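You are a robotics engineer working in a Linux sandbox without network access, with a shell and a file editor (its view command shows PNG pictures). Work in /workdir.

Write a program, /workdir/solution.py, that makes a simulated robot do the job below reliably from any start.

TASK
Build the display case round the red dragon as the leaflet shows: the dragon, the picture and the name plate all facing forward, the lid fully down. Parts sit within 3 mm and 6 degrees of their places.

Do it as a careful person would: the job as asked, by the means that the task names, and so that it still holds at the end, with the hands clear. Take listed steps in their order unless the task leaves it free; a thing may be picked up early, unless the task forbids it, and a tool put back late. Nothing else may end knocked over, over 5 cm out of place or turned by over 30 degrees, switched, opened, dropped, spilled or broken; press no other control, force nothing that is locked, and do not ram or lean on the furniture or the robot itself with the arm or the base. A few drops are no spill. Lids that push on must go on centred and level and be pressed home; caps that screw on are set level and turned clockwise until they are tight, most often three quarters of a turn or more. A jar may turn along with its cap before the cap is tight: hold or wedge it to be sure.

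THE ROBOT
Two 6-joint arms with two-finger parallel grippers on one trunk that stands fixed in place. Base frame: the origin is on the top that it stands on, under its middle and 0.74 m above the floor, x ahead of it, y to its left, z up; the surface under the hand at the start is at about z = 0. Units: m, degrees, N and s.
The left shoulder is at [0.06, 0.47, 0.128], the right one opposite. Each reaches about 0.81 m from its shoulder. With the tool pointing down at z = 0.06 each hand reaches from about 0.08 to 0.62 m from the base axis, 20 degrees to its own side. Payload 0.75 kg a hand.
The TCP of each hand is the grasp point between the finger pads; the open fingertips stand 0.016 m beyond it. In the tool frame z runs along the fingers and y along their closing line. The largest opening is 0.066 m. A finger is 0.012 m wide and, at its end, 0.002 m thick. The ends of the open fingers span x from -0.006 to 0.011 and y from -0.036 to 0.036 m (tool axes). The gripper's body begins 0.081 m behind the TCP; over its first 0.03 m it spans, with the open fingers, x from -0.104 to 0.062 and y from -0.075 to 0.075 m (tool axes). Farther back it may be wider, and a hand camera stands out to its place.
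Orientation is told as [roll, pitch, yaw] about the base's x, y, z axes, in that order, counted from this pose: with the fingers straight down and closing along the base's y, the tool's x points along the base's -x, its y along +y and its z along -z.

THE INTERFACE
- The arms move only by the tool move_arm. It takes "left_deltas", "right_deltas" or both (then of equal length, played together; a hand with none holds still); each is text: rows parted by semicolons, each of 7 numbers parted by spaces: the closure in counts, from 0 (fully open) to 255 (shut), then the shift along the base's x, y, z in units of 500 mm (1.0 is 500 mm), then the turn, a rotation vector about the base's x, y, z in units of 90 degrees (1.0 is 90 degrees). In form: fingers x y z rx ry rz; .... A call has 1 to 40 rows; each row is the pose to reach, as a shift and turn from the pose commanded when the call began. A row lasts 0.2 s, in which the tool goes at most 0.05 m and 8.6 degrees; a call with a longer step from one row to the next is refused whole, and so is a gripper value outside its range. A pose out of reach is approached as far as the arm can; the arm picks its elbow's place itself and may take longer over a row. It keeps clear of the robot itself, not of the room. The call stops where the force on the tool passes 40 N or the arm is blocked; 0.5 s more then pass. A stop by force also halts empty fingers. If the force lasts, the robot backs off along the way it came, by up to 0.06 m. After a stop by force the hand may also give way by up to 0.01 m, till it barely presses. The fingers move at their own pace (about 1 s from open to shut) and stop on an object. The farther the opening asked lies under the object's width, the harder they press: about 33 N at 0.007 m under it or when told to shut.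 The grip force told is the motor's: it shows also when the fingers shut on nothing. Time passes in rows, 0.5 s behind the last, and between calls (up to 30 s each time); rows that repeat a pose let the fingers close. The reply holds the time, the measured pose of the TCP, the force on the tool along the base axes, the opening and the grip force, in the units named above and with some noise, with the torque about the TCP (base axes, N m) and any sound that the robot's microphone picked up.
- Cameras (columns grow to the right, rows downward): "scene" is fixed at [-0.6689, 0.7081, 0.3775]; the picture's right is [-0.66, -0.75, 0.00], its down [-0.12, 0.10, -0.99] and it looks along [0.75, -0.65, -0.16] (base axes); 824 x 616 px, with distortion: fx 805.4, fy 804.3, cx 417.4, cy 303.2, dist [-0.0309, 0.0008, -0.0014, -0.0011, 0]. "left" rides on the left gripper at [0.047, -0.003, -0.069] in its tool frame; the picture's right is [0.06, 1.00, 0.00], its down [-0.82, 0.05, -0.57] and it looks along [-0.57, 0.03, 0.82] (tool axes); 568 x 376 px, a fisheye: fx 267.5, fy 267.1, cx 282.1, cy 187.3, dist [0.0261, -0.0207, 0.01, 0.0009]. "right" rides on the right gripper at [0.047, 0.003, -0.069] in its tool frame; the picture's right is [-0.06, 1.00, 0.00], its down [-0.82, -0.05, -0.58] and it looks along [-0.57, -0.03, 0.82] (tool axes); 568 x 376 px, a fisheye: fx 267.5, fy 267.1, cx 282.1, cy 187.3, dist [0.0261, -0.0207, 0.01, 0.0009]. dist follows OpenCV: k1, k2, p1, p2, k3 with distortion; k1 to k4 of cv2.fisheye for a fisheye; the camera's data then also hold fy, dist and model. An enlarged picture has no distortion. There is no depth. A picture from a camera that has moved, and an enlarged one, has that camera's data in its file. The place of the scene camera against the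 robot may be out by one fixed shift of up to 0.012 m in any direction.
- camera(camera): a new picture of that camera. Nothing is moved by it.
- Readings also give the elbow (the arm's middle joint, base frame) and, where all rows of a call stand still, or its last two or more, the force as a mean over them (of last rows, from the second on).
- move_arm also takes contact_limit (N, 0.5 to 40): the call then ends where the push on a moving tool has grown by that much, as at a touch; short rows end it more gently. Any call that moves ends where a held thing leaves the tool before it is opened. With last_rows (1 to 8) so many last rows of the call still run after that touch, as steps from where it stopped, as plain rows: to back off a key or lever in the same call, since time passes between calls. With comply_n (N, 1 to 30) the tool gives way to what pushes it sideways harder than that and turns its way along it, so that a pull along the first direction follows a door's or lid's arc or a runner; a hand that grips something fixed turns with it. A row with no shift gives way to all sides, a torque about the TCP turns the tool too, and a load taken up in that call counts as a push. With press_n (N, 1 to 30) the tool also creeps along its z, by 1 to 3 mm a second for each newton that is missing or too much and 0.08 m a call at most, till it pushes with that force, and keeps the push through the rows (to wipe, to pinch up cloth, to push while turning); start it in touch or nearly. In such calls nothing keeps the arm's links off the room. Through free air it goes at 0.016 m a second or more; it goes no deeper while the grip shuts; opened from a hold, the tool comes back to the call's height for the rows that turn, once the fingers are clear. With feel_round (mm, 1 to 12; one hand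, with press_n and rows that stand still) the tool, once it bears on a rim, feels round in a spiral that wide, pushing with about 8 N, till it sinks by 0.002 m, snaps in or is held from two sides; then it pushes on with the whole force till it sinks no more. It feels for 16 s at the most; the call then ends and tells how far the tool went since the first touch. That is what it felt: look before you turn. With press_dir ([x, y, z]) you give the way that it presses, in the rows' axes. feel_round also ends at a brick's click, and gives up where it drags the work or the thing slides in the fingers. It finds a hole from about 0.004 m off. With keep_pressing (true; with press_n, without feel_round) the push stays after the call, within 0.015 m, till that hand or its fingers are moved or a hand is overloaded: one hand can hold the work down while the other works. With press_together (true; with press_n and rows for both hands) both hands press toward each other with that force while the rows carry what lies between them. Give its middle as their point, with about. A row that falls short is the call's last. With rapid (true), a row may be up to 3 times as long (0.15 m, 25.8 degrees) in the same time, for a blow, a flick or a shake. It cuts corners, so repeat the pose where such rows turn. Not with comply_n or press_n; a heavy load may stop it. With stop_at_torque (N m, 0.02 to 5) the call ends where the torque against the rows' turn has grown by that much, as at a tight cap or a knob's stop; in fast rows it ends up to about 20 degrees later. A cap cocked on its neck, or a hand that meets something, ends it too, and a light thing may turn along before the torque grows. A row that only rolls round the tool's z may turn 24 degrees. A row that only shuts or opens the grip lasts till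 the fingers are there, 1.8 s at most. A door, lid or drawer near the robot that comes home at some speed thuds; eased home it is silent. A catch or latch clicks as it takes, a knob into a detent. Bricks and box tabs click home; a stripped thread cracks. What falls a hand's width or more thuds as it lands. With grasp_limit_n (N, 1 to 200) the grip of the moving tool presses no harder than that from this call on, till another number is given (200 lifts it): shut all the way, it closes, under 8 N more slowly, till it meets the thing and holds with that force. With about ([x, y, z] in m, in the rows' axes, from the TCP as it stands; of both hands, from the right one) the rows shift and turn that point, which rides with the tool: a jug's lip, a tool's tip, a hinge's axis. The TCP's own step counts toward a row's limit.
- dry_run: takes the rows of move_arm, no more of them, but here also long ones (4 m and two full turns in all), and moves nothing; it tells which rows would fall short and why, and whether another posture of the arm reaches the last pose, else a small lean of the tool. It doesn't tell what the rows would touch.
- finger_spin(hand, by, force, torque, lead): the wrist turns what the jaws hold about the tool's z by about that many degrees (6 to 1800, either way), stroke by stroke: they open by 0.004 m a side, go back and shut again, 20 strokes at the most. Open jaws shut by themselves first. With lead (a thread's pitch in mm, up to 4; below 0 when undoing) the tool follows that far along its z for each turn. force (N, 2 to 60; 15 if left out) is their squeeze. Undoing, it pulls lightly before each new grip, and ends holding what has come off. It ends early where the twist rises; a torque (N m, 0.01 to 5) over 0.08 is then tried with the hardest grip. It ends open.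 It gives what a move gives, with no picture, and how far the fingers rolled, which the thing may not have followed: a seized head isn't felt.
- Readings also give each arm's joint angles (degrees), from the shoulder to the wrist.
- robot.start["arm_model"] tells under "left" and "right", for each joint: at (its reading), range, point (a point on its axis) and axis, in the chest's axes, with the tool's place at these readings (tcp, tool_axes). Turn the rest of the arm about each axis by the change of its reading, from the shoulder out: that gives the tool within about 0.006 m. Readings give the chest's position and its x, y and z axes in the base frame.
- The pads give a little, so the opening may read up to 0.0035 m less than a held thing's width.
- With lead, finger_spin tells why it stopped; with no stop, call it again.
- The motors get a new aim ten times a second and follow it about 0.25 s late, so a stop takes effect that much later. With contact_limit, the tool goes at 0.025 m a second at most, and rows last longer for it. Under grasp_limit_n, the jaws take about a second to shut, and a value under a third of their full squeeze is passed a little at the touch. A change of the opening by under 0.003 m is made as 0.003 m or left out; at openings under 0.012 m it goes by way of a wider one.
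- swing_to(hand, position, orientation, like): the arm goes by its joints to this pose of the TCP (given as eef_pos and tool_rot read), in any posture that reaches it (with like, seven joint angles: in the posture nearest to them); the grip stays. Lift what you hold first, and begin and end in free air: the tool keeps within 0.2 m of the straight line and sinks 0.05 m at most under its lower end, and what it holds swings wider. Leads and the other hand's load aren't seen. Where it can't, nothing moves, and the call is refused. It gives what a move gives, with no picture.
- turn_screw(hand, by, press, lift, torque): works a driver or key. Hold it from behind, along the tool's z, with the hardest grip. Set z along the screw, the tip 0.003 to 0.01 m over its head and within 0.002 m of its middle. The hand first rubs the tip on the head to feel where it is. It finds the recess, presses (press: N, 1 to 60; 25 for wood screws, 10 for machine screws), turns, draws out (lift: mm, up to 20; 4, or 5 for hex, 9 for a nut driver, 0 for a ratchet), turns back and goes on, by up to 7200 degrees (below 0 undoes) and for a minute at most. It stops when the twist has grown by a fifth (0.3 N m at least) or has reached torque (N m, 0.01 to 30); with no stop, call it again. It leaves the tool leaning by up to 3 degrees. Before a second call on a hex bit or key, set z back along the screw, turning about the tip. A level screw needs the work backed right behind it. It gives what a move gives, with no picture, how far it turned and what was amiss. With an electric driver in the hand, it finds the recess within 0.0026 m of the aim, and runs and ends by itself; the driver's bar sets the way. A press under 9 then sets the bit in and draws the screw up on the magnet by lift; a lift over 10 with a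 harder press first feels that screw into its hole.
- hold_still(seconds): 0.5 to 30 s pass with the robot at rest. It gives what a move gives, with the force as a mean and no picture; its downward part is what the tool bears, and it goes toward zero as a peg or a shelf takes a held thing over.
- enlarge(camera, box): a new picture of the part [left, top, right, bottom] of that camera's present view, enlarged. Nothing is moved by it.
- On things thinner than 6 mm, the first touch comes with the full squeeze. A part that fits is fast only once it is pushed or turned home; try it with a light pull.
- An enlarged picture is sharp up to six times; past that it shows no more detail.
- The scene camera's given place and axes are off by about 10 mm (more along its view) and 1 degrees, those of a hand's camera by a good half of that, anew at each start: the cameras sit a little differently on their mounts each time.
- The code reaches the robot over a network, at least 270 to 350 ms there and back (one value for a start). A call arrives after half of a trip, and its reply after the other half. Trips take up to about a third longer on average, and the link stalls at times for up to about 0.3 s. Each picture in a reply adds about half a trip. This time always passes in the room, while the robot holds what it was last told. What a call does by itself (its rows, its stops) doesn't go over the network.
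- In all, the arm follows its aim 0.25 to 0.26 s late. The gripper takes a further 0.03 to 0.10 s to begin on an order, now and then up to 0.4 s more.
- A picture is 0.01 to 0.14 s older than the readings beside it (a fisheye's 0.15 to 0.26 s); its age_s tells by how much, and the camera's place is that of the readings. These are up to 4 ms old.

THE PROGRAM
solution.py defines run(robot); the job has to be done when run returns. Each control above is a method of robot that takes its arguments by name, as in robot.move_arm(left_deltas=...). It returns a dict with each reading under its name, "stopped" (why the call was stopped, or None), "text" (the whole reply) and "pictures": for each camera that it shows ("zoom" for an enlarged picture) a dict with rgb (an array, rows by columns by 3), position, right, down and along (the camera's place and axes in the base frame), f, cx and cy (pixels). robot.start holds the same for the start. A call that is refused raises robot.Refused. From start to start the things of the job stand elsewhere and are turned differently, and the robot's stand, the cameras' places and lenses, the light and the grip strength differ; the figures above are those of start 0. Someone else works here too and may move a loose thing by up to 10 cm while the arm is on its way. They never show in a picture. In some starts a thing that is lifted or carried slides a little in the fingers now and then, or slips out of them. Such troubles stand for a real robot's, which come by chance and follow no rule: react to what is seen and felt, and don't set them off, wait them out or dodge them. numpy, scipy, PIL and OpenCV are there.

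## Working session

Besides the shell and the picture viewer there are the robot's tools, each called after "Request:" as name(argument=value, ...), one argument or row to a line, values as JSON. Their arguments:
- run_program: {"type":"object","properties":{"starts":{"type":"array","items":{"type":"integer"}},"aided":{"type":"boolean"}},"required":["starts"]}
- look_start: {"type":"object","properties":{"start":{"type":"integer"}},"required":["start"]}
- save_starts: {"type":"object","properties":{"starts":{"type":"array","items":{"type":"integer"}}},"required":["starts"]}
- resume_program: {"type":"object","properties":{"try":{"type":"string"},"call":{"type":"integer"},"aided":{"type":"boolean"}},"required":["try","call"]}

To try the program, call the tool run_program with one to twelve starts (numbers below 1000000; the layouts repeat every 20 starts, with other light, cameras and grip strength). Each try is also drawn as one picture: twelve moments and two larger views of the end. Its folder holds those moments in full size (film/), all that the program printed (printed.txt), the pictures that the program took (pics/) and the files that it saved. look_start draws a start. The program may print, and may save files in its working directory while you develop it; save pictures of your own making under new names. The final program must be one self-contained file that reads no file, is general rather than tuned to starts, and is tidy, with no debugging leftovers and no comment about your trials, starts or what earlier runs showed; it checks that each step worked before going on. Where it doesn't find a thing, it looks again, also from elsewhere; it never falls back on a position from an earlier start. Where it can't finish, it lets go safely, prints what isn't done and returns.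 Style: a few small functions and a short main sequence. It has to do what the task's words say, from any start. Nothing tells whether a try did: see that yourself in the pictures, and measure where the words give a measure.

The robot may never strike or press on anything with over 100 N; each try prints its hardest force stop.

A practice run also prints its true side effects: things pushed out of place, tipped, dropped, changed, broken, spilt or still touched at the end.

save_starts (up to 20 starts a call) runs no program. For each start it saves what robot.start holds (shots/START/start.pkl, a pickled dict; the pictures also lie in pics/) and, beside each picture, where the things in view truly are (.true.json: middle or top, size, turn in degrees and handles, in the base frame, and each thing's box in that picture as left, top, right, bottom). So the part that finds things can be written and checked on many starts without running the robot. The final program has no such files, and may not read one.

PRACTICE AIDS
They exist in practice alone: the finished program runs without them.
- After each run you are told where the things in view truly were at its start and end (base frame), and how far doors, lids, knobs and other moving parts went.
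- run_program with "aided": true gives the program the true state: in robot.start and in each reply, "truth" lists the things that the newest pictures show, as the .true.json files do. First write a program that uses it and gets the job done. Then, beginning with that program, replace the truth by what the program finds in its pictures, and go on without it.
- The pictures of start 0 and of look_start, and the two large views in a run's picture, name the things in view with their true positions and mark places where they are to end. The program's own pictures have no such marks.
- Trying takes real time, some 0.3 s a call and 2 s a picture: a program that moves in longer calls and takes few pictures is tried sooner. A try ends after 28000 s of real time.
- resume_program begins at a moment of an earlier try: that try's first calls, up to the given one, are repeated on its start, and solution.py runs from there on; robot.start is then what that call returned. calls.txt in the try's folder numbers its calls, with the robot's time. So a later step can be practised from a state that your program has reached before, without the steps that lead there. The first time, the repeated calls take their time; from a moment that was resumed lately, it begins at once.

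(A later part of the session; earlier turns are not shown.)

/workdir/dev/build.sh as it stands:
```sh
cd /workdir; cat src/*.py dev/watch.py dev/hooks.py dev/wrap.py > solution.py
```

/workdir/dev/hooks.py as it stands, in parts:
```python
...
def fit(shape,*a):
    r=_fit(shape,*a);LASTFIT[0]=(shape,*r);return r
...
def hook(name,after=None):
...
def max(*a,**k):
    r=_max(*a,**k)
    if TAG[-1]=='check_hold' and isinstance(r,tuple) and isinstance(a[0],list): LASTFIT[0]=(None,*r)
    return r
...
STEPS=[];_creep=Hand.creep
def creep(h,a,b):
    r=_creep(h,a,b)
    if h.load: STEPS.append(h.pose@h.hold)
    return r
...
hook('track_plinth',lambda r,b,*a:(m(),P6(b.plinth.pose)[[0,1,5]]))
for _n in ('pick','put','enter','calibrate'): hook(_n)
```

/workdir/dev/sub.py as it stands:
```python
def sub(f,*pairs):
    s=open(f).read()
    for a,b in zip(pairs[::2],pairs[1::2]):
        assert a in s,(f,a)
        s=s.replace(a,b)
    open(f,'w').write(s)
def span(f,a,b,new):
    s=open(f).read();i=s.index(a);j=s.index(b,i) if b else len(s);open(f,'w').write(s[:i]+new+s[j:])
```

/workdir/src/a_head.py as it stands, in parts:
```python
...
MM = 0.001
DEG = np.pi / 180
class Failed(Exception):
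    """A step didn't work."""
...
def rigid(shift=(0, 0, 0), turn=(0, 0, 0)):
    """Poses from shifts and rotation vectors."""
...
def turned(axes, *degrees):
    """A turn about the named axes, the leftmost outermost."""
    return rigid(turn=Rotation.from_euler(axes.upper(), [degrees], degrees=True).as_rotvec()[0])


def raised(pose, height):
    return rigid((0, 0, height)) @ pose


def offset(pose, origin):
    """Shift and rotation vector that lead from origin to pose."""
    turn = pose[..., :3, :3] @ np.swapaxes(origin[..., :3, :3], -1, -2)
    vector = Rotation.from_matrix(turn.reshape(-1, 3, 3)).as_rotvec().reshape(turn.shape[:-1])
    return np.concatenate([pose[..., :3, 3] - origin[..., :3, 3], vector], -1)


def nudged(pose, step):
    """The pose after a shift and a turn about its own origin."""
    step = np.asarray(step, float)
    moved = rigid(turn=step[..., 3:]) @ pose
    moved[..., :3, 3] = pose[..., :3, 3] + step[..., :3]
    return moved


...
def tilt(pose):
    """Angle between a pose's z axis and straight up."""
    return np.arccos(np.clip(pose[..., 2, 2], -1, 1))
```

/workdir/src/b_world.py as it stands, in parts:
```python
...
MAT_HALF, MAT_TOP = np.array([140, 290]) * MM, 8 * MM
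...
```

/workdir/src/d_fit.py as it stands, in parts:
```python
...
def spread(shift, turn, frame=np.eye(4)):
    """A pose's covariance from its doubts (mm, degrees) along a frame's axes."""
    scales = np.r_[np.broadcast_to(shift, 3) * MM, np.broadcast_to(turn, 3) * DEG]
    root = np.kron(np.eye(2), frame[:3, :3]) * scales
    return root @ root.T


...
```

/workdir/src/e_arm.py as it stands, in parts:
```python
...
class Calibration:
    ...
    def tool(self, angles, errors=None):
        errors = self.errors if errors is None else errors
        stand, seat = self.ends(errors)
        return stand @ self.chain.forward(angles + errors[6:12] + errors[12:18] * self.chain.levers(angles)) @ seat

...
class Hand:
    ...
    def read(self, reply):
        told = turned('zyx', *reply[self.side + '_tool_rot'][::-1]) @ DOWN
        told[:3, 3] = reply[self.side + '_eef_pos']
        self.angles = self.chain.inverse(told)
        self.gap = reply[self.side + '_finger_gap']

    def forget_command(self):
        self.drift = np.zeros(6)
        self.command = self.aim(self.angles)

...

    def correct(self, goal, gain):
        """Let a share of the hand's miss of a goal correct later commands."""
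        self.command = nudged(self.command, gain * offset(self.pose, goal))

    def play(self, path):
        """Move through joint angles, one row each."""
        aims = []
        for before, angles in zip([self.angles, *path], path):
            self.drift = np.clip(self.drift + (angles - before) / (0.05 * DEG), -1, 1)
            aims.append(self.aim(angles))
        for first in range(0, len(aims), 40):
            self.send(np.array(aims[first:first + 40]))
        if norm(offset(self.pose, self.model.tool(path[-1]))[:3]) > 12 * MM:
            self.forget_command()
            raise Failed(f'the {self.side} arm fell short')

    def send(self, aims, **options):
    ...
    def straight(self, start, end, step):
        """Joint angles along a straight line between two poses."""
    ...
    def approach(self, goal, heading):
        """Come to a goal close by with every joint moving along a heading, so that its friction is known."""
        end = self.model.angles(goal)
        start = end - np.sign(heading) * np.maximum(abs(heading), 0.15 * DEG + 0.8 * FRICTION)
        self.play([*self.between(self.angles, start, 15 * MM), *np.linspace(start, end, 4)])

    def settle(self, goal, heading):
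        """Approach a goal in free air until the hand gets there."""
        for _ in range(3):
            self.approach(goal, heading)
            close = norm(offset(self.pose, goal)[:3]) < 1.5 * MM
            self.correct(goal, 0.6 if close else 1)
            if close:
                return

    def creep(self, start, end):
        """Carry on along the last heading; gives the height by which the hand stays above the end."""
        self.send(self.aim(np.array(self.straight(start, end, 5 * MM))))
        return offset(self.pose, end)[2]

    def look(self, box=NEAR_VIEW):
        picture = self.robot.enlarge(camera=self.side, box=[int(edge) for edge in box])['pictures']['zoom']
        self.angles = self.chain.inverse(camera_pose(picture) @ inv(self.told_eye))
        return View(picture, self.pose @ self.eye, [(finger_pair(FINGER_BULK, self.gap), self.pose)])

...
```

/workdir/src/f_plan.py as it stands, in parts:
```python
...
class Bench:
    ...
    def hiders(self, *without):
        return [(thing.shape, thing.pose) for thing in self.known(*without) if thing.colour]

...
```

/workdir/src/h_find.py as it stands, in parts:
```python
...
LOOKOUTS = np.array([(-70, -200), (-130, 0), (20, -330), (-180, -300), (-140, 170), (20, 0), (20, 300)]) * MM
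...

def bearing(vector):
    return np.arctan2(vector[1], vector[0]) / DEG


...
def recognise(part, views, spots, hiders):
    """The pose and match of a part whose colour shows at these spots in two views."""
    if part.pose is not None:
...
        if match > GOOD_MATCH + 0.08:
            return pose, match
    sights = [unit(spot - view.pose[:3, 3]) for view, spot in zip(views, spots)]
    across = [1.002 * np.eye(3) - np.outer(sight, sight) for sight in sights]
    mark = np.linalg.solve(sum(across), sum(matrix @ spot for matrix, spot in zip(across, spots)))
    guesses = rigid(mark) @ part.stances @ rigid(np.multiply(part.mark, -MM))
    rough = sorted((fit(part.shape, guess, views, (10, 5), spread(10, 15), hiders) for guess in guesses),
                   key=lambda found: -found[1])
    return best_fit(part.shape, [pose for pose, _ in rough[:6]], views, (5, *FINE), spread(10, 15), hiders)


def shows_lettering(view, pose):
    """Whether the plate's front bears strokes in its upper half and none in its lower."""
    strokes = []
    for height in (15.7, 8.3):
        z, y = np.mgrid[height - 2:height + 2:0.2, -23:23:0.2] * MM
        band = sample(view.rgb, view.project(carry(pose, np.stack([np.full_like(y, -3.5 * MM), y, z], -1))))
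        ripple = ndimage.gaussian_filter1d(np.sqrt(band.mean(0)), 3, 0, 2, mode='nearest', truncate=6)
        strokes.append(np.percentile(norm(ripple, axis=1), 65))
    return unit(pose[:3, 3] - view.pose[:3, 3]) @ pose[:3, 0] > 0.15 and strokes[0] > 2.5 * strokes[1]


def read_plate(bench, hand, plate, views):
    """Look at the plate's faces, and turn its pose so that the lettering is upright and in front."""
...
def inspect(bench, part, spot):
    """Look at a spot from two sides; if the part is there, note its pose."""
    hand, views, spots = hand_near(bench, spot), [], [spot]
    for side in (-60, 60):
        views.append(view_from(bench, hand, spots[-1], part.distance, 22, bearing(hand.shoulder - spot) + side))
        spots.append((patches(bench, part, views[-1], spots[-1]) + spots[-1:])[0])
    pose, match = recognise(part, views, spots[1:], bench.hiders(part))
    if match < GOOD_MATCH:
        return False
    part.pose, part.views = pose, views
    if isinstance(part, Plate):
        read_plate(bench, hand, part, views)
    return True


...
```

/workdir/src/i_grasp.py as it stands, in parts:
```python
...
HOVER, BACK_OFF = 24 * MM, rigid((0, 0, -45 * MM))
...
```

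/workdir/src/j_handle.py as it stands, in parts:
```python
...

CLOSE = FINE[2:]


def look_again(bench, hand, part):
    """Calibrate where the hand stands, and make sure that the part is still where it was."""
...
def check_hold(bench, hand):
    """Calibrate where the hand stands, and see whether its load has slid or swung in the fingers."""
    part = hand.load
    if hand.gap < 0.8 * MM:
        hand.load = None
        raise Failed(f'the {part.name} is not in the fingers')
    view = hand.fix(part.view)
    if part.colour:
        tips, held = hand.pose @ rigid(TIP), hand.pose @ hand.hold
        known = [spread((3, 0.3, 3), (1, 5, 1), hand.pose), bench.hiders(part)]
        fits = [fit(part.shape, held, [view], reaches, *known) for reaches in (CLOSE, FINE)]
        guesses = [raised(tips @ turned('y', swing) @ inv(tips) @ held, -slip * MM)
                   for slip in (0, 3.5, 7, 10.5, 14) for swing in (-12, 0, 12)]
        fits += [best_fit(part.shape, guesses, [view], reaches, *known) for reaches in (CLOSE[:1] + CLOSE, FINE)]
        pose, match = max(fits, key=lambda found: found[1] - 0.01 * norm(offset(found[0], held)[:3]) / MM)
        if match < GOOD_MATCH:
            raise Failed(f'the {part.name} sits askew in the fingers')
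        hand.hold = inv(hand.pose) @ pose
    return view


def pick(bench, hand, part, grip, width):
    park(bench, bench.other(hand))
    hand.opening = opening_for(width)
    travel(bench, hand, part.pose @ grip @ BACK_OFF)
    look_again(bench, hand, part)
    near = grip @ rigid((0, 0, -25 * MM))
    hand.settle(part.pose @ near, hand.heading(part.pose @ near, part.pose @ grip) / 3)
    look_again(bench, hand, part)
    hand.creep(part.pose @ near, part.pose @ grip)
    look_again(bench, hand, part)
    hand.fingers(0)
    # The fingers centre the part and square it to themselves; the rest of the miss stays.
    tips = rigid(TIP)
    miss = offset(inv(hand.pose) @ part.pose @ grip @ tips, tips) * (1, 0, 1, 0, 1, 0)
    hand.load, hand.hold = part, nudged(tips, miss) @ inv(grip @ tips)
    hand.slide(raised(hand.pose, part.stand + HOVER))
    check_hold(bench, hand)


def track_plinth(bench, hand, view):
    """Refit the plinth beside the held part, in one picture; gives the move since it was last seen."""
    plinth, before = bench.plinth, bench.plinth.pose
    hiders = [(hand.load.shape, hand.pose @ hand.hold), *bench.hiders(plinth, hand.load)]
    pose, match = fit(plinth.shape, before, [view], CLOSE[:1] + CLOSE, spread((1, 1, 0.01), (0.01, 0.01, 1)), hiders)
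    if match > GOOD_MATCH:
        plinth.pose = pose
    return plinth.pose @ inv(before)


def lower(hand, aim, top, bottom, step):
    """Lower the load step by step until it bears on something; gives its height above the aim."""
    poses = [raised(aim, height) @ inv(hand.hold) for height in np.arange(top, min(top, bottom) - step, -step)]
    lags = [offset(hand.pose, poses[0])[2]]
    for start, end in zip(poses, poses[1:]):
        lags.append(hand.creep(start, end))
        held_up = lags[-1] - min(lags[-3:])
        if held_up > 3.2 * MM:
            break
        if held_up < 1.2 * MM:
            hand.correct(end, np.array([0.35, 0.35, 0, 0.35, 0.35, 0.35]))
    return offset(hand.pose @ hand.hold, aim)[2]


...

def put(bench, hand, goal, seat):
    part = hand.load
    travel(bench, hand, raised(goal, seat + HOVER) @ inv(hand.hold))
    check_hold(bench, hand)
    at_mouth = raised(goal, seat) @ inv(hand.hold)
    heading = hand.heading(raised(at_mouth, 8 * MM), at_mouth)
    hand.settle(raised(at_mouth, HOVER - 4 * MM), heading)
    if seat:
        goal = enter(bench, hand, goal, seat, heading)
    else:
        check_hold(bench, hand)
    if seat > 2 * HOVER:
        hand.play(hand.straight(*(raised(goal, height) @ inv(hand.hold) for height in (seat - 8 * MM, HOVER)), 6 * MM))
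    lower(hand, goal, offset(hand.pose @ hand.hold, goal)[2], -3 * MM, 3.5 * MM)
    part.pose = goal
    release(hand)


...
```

```bash
cd /workdir && python3 - <<'E'
exec(open('dev/sub.py').read())
span('src/e_arm.py','    def correct(self','    def play(self','''    def correct(self, miss):
        """Make up for a miss in later commands."""
        self.command = nudged(self.command, miss * (1 if norm(miss[:3]) > 2 * MM else 0.6))

''')
span('src/e_arm.py','            close = norm(offset','    def look(self','''            miss = offset(self.pose, goal)
            self.correct(miss)
            if norm(miss[:3]) < 1.5 * MM:
                return

    def creep(self, start, end):
        """Carry on along the last heading; gives the miss at the end."""
        self.send(self.aim(np.array(self.straight(start, end, 5 * MM))))
        return offset(self.pose, end)

''')
sub('src/e_arm.py','> 12 * MM:','> 20 * MM:')
span('src/j_handle.py','def lower(','def put(','''def lower(hand, goal, top, bottom, step):
    """Lower the load step by step to a height above a goal, or until it bears on something; gives its height."""
    aim = raised(goal, top) @ inv(hand.hold)
    misses = [offset(hand.pose, aim)]
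    while offset(hand.pose @ hand.hold, goal)[2] > bottom:
        misses.append(hand.creep(aim, aim := raised(aim, -step)))
        lag = misses[-1][2] - np.array(misses)[:, 2]
        if lag[-3:].max() > 3.2 * MM or lag[-6:].max() > 5 * MM:
            hand.correct(misses[-3:][0])
            break
    return offset(hand.pose @ hand.hold, goal)[2]


def enter(bench, hand, goal, seat, heading):
    """Feel for the mouth of a seat; gives the goal shifted to where the load went in."""
    part = hand.load
    top, inside = seat + (9 * MM if part.colour else HOVER - 4 * MM), max(seat - 5 * MM, 1.5 * MM)
    for shift in part.search:
        shift = rigid(np.array([*shift, 0]) * MM)
        hand.approach(raised(goal @ shift, top) @ inv(hand.hold), heading)
        view = check_hold(bench, hand)
        if isinstance(part, (Dragon, Plate)):
            goal = track_plinth(bench, hand, view) @ goal
        height = lower(hand, goal @ shift, top, inside, 2.7 * MM)
        if height <= inside:
            return goal @ shift
        if not part.colour:
            top = min(height + 9 * MM, seat + HOVER)
    raise Failed(f'the {part.name} does not go in')


''')
span('src/j_handle.py','    if seat > 2 * HOVER:','    part.pose = goal','''    height = offset(hand.aimed @ hand.hold, goal)[2]
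    if height > HOVER:
        hand.play(hand.straight(hand.aimed, raised(goal, HOVER) @ inv(hand.hold), 6 * MM))
    lower(hand, goal, min(height, HOVER), 0.3 * MM, 3.5 * MM)
''')
sub('src/e_arm.py','''        self.send(self.aim(np.array(self.straight(start, end, 5 * MM))))
''','''        self.send(self.aim(np.array(self.straight(self.aimed, end, 5 * MM))))
        self.aimed = end
''','def creep(self, start, end)','def creep(self, end)','''        if norm(offset(self.pose, self.model.tool(path[-1]))[:3]) > 20 * MM:''','''        self.aimed = self.model.tool(path[-1])
        if norm(offset(self.pose, self.aimed)[:3]) > 20 * MM:''','''        self.drift = np.zeros(6)
''','''        self.drift, self.aimed = np.zeros(6), self.pose
''')
sub('src/j_handle.py','hand.creep(part.pose @ near, part.pose @ grip)','hand.creep(part.pose @ grip)','''    aim = raised(goal, top) @ inv(hand.hold)
    misses = [offset(hand.pose, aim)]
''','''    aim = raised(goal, offset(hand.aimed @ hand.hold, goal)[2]) @ inv(hand.hold)
    misses = [offset(hand.pose, hand.aimed)]
''','''        misses.append(hand.creep(aim, aim := raised(aim, -step)))
''','''        aim = raised(aim, -step)
        misses.append(hand.creep(aim))
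''','def lower(hand, goal, top, bottom, step)','def lower(hand, goal, bottom, step)','goal @ shift, top, inside','goal @ shift, inside','''    height = offset(hand.aimed @ hand.hold, goal)[2]
    if height > HOVER:
''','''    if seat > 2 * HOVER:
''','goal, min(height, HOVER), 0.3','goal, 0.3','CLOSE = FINE[2:]\n\n\n','')
sub('src/h_find.py','FINE, GOOD_MATCH = (3, 2, 1.2, 0.7, 0.5, 0.4), 0.36','CLOSE, FINE, GOOD_MATCH = (1.2, 1.2, 0.7, 0.5, 0.4), (3, 2, 1.2, 0.7, 0.5, 0.4), 0.36\nFLAT = spread((3, 3, 0.01), (0.01, 0.01, 3))',
'''        pose, match = fit(part.shape, part.pose, views, FINE, spread(4, 6), hiders)
''','''        fits = [fit(part.shape, part.pose, views, reaches, spread(4, 6), hiders) for reaches in (CLOSE, FINE)]
        pose, match = max(fits, key=lambda found: found[1])
''','''def shows_lettering(''','''def level_out(part, hiders):
    """Let a part stand flat on the table or the mat if the pictures agree."""
    for level in (0, MAT_TOP):
        if tilt(part.pose) < 4 * DEG and abs(part.pose[2, 3] - level) < 3 * MM:
            flat = rigid((*part.pose[:2, 3], level)) @ turned('z', bearing(part.pose[:3, 0]))
            flat, match = fit(part.shape, flat, part.views, CLOSE, FLAT, hiders)
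            if match > 0.85 * fit(part.shape, part.pose, part.views, CLOSE, FLAT, hiders)[1]:
                part.pose = flat


def shows_lettering(''','''        read_plate(bench, hand, part, views)
''','''        read_plate(bench, hand, part, views)
    level_out(part, bench.hiders(part))
''')
sub('src/j_handle.py','CLOSE[:1] + CLOSE, spread((1, 1, 0.01), (0.01, 0.01, 1))','CLOSE, FLAT','(CLOSE[:1] + CLOSE, FINE)','(CLOSE, FINE)')
sub('dev/hooks.py','def creep(h,a,b):\n    r=_creep(h,a,b)','def creep(h,a):\n    r=_creep(h,a)',"for _n in ('pick',","hook('travel',lambda r,b,h,g:((offset(h.pose,g)[:3]/MM).round(),))\nfor _n in ('pick',")
E
sh dev/build.sh; python3 dev/mock.py 7
```

```text
7: dr:rw12l0 na:rw7l0 ba:rw3l30 le:rw3l20 fr:rw3l10 ri:rw3l10 li:rw22l0
```

```bash
cd /workdir && wc -l src/*.py && cat src/a_head.py src/b_world.py src/c_view.py
```

```text
   75 src/a_head.py
   49 src/b_world.py
  150 src/c_view.py
  139 src/d_fit.py
  251 src/e_arm.py
  151 src/f_plan.py
  115 src/g_parts.py
  127 src/h_find.py
   74 src/i_grasp.py
  117 src/j_handle.py
   51 src/k_main.py
 1299 total
"""Build the display case round the red dragon.

The hand cameras locate themselves on the cutting mat's grid, which calibrates each arm as it works.
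Poses are 4x4 matrices in the mat's frame: origin on the table under the mat's middle, x away from
the robot, z up. Every part's own frame is upright and faces -x once the part is in its place.
"""
import contextlib
import itertools

import cv2
import numpy as np
from numpy.linalg import inv, norm
from scipy import ndimage, sparse
from scipy.sparse import csgraph
from scipy.spatial import ConvexHull
from scipy.spatial.transform import Rotation

MM = 0.001
DEG = np.pi / 180


class Failed(Exception):
    """A step didn't work."""


# ---------------------------------------------------------------- poses

def rigid(shift=(0, 0, 0), turn=(0, 0, 0)):
    """Poses from shifts and rotation vectors."""
    shift, turn = np.broadcast_arrays(np.asarray(shift, float), np.asarray(turn, float))
    pose = np.zeros(shift.shape[:-1] + (4, 4))
    pose[..., :3, :3] = Rotation.from_rotvec(turn.reshape(-1, 3).copy()).as_matrix().reshape(turn.shape + (3,))
    pose[..., :3, 3] = shift
    pose[..., 3, 3] = 1
    return pose


def turned(axes, *degrees):
    """A turn about the named axes, the leftmost outermost."""
    return rigid(turn=Rotation.from_euler(axes.upper(), [degrees], degrees=True).as_rotvec()[0])


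def raised(pose, height):
    return rigid((0, 0, height)) @ pose


def offset(pose, origin):
    """Shift and rotation vector that lead from origin to pose."""
    turn = pose[..., :3, :3] @ np.swapaxes(origin[..., :3, :3], -1, -2)
    vector = Rotation.from_matrix(turn.reshape(-1, 3, 3)).as_rotvec().reshape(turn.shape[:-1])
    return np.concatenate([pose[..., :3, 3] - origin[..., :3, 3], vector], -1)


def nudged(pose, step):
    """The pose after a shift and a turn about its own origin."""
    step = np.asarray(step, float)
    moved = rigid(turn=step[..., 3:]) @ pose
    moved[..., :3, 3] = pose[..., :3, 3] + step[..., :3]
    return moved


def carry(pose, points):
    """Points given in a pose's frame, seen from outside it."""
    return points @ np.swapaxes(pose[..., :3, :3], -1, -2) + pose[..., None, :3, 3]


def unit(vectors):
    return vectors / np.maximum(norm(vectors, axis=-1, keepdims=True), 1e-12)


def tilt(pose):
    """Angle between a pose's z axis and straight up."""
    return np.arccos(np.clip(pose[..., 2, 2], -1, 1))


# ---------------------------------------------------------------- the kit and the robot's bulk

MAT_HALF, MAT_TOP = np.array([140, 290]) * MM, 8 * MM
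GRID, BOLD_LINE = 10 * MM, np.array([29.85, 29.77]) * MM
DECK, POST_TOP, CASE_X, GROOVE = 38 * MM, 138 * MM, 10 * MM, 49.5 * MM
DOWN = turned('y', 180)


def block(low, high, frame=np.eye(4), rounding=0):
    """An obstacle: a box between two corners (mm), grown by a rounding."""
    low, high = np.array(low) * MM, np.array(high) * MM
    return inv(frame @ rigid((low + high) / 2)), (high - low) / 2, rounding * MM


GROUND = [block((-2000, -2000, -100), (2000, 2000, 0)), block((-140, -290, -9), (140, 290, 8))]
LEAFLET = block((0, -300, -20), (150, 300, 310), rigid((0.155, 0, 0)) @ turned('y', 25))
RACKS = [block((-99, 150, 0), (99, 220, 32)), block((-80, -245, 0), (-60, -205, 14))]
LOOSE_THINGS = block((-2000, -2000, -200), (2000, 2000, 115))


def robot_blocks(base):
    """The robot's mast and the feet of its arms."""
    mast = base @ rigid((0.008, 0, 0.09)) @ turned('y', -18.3)
    foot = [block((-17, -42, 0), (17, 42, 62), base @ turned('z', angle)) for angle in (0, 45, 90, 135)]
    arms = [block((-130, y, 0), (60, y, 30), base, 100) for y in (-470, 470)]
    return foot + arms + [block((0, 0, 0), (0, 0, 800), mast, 18), block((0, 0, 0), (0, 0, 75), base, 34)]


def hand_balls(gap):
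    """Balls (x, y, z, radius) that fill the gripper, in the tool's frame."""
    balls = [(50, 0, -78, 16), (30, 0, -88, 8), (-90, 0, -118, 29), (-55, 0, -122, 24), (-12, 0, -115, 30),
             (0, 0, -150, 36), (0, 0, -195, 38)]
    balls += [(x, y, -88, 15) for x in (-11, 9) for y in range(-64, 65, 16)]
    for z, width, radius in ((14, 6, 2), (9, 8, 3), (2, 11, 4.5), (-7, 14, 6.5), (-17, 18, 8.5),
                             (-29, 22, 10), (-48, 29, 12), (-65, 23, 12)):
        balls += [(x * (width - radius), y * (gap / MM / 2 + radius), z, radius) for x in (-1, 1) for y in (-1, 1)]
    return np.array(balls) * MM


def clearance(poses, balls, blocks):
    """For each pose, the least distance from the balls that it carries to the blocks."""
    centres = carry(poses, balls[:, :3]).reshape(-1, 3).T.astype(np.float32)
    least = np.full(centres.shape[1], np.inf, np.float32)
    for into, half, rounding in blocks:
        out = abs(np.float32(into[:3, :3]) @ centres + np.float32(into[:3, 3:])) - np.float32(half[:, None])
        least = np.minimum(least, np.sqrt((np.maximum(out, 0) ** 2).sum(0)) + np.minimum(out.max(0), 0) - rounding)
    return (least.reshape(*poses.shape[:-2], len(balls)) - balls[:, 3]).min(-1)


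# ---------------------------------------------------------------- pictures

NEAR_VIEW, WIDE_VIEW = (142, 0, 426, 188), (71, 0, 497, 282)
COLOURS = {
    'dark': lambda r, g, b: [(4.2 - np.maximum(r, g)) / 2],
    'red': lambda r, g, b: [(r - g - 0.7 * (g - b) - 0.5) / 0.7],
    'white': lambda r, g, b: [(0.3 - r + b) / 0.3, (0.2 - g + r) / 0.4, (g - 4.2) / 0.8],
    'brass': lambda r, g, b: [(g - b - 0.8 * np.maximum(r - g, 0) - 0.48) / 0.6],
    'wood': lambda r, g, b: [(r - g - 0.03) / 0.4, (0.9 - r + g) / 0.3, (g - 2.8) / 0.5],
    'grey': lambda r, g, b: [(0.2 - abs(g - r)) / 0.3],
}


def camera_pose(picture):
    axes = np.array([picture['right'], picture['down'], picture['along']]).T
    return rigid(picture['position'], Rotation.from_matrix(axes).as_rotvec())


class View:
    """An undistorted picture and the pose of its camera."""

    def __init__(self, picture, pose, hiders=()):
        self.hiders, self.likenesses = list(hiders), {}
        self.rgb = picture['rgb'].astype(np.float32)
        self.log = np.log(cv2.GaussianBlur(self.rgb, (0, 0), 1.0) + 6)
        self.focal, self.centre = picture['f'], np.array([picture['cx'], picture['cy']])
        self.pose = pose

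    def project(self, points):
        local = (points - self.pose[:3, 3]) @ self.pose[:3, :3]
        return self.centre + self.focal * local[..., :2] / np.maximum(local[..., 2:], 5 * MM)

    def rays(self, pixels):
        """Lines of sight in the camera's frame."""
        flat = (pixels - self.centre) / self.focal
        return np.concatenate([flat, np.ones_like(flat[..., :1])], -1)

    def on_level(self, pixels, height):
        rays = self.rays(pixels) @ self.pose[:3, :3].T
        return self.pose[:3, 3] + rays * (height - self.pose[2, 3]) / np.minimum(rays[..., 2:], -1e-3)

    def shows(self, pixels, border=2):
        return ((pixels >= border) & (pixels < np.array(self.rgb.shape[1::-1]) - 1 - border)).all(-1)

    def likeness(self, colour):
        """How much each pixel looks like a colour, from 0 to 1."""
        if colour not in self.likenesses:
            margins = COLOURS[colour](*np.moveaxis(self.log, -1, 0))
            self.likenesses[colour] = np.clip(0.5 + np.min(margins, axis=0), 0, 1)
        return self.likenesses[colour]

    def teal(self):
        red, green, blue = np.moveaxis(self.log, -1, 0)
        return (green - red > 0.18) & (blue - red > 0.1) & (abs(blue - green) < 0.3)


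def sample(image, pixels):
    """Interpolated values at a 2-D array of pixels."""
    return cv2.remap(image, pixels.astype(np.float32), None, cv2.INTER_LINEAR, borderMode=cv2.BORDER_REPLICATE)


def grid_marks(view):
    """Points on the mat's lines: their rays, the mat axis that each one fixes, and their contrast."""
    mat = cv2.morphologyEx(view.teal().astype(np.uint8), cv2.MORPH_CLOSE, np.ones((5, 5)))
    mat = cv2.erode(mat, np.ones((9, 9)), borderValue=0) > 0
    if mat.sum() < 4000:
        raise Failed('the mat is not in view')
    grey = cv2.GaussianBlur(np.log(view.rgb @ np.float32([0.5, 0.35, 0.15]) + 10), (0, 0), 1.3)
    gy, gx = np.gradient(grey)
    (gxy, gxx), gyy = np.gradient(gx), np.gradient(gy, axis=0)
    spread = np.hypot((gxx - gyy) / 2, gxy)
    ridge = np.maximum(spread - (gxx + gyy) / 2, 1e-6)
    angle = np.arctan2(*(cv2.GaussianBlur(part * ridge, (0, 0), 2) for part in (-2 * gxy, gyy - gxx))) / 2
    across = np.stack([np.cos(angle), np.sin(angle)], -1)
    crest = (gx * across[..., 0] + gy * across[..., 1]) / ridge
    found = mat & (abs(crest) < 0.55) & (ridge > 1.5 * np.median(spread[mat])) & (spread > 0.3 * ridge)
    pixels = np.argwhere(found)[:, ::-1] + crest[found, None] * across[found]
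    spots = view.on_level(pixels, MAT_TOP)
    run = abs(view.on_level(pixels + across[found] @ [[0, 1], [-1, 0]], MAT_TOP) - spots)[:, :2]
    good = (run.min(1) < 0.45 * run.max(1)) & (unit(spots - view.pose[:3, 3])[:, 2] < -0.4)
    axis = run.argmin(1)[good]
    if np.bincount(axis, minlength=2).min() < 100:
        raise Failed('too few of the mat\'s lines are in view')
    return view.rays(pixels[good]), axis, ridge[found][good]


def search_grid(guess, rays, axis, weight, doubt):
    """The camera pose near the guess, up to whole squares, that makes the marks most periodic."""
    height = guess[2, 3] - MAT_TOP
    scales = height + np.arange(-0.2 * doubt, 0.2 * doubt, 1.5 * MM)
    shears = np.arange(-1.5 * doubt * height, 1.5 * doubt * height, 1.5 * MM)
    groups = [group[::len(group) // 500 + 1] for group in (np.flatnonzero(axis == k) for k in (0, 1))]
    best, pose = 0, guess
    for lean in itertools.product(np.arange(-doubt, doubt + 1e-6, 1.25 * DEG), repeat=2):
        leaning, waves = nudged(guess, (0, 0, 0, *lean, 0)), []
        for k, group in enumerate(groups):
            sight = rays[group] @ leaning[:3, :3].T
            phase = 2j * np.pi / GRID * sight[:, :2] / sight[:, 2:]
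            share = weight[group] / weight[group].sum()
            waves.append(np.exp(np.outer(scales, phase[:, k])) * share
                         @ np.exp(np.outer(phase[:, 1 - k], shears * (2 * k - 1))))
        power = abs(waves[0]) + abs(waves[1])
        if power.max() > best:
            best, (i, j) = power.max(), np.unravel_index(power.argmax(), power.shape)
            pose = rigid(turn=(0, 0, np.arctan2(shears[j], scales[i]))) @ leaning
            pose[:2, 3] = np.angle([wave[i, j] for wave in waves]) * GRID / (2 * np.pi)
            pose[2, 3] = np.hypot(scales[i], shears[j]) + MAT_TOP
    return pose


def locate_camera(view, doubt):
    """The camera's pose from the mat's grid, and the root of its information matrix."""
    rays, axis, contrast = grid_marks(view)
    weight = np.minimum(contrast / np.percentile(contrast, 80), 1) ** 2
    pose = search_grid(view.pose, rays, axis, weight, doubt)
    for scale in np.array([2, 2, 1.5, 1, 1, 0.7, 0.5, 0.4, 0.3, 0.3]) * MM:
        sight, height = rays @ pose[:3, :3].T, pose[2, 3] - MAT_TOP
        slope = -sight[np.arange(len(axis)), axis] / sight[:, 2]
        place = (pose[axis, 3] + height * slope) / GRID
        miss = (place - place.round()) * GRID
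        by_shift = np.eye(3)[axis] + np.outer(slope, (0, 0, 1))
        jacobian = np.hstack([by_shift, np.cross(sight, by_shift) * -height / sight[:, 2:]])
        weighted = jacobian.T * weight * unit(sight)[:, 2] ** 2 / (1 + (miss / scale) ** 2) ** 2
        pose = nudged(pose, -np.linalg.solve(weighted @ jacobian, weighted @ miss))
    on_line = abs(miss) < 0.8 * MM
    for k in (0, 1):
        mine = on_line & (axis == k)
        line = place[mine].round().astype(int) % 5
        boldness = np.bincount(line, contrast[mine], 5) / (np.bincount(line, minlength=5) + 5)
        if weight[mine].sum() < 0.7 * weight[axis == k].sum() or boldness.max() < 1.2 * np.sort(boldness)[-2]:
            raise Failed('the mat\'s grid is unclear')
        pose[k, 3] += BOLD_LINE[k] - GRID * boldness.argmax()
        pose[k, 3] += 5 * GRID * np.round((view.pose[k, 3] - pose[k, 3]) / (5 * GRID))
    return pose, np.linalg.cholesky(weighted @ jacobian).T / (2 * MM)


def mat_middle(view):
    """Where the mat's outline best covers the teal in a view."""
    cell = 4 * MM
    x, y = np.meshgrid(np.arange(-0.5, 0.5, cell), np.arange(-0.8, 0.8, cell), indexing='ij')
    spots = np.stack([x + view.pose[0, 3], y + view.pose[1, 3], np.full_like(x, MAT_TOP)], -1)
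    pixels = view.project(spots)
    table = (view.log[..., 0] - view.log[..., 2] > 0.15) & (view.rgb[..., 0] > 90)
    votes = sample(view.teal() - np.float32(0.5) * table, pixels) * view.shows(pixels)
    cover = ndimage.uniform_filter(votes, (2 * MAT_HALF / cell).round().astype(int), mode='constant')
    if cover.max() < 0.1:
        raise Failed('the mat is not in view')
    return spots.reshape(-1, 3)[cover.argmax()] * (1, 1, 0)
```

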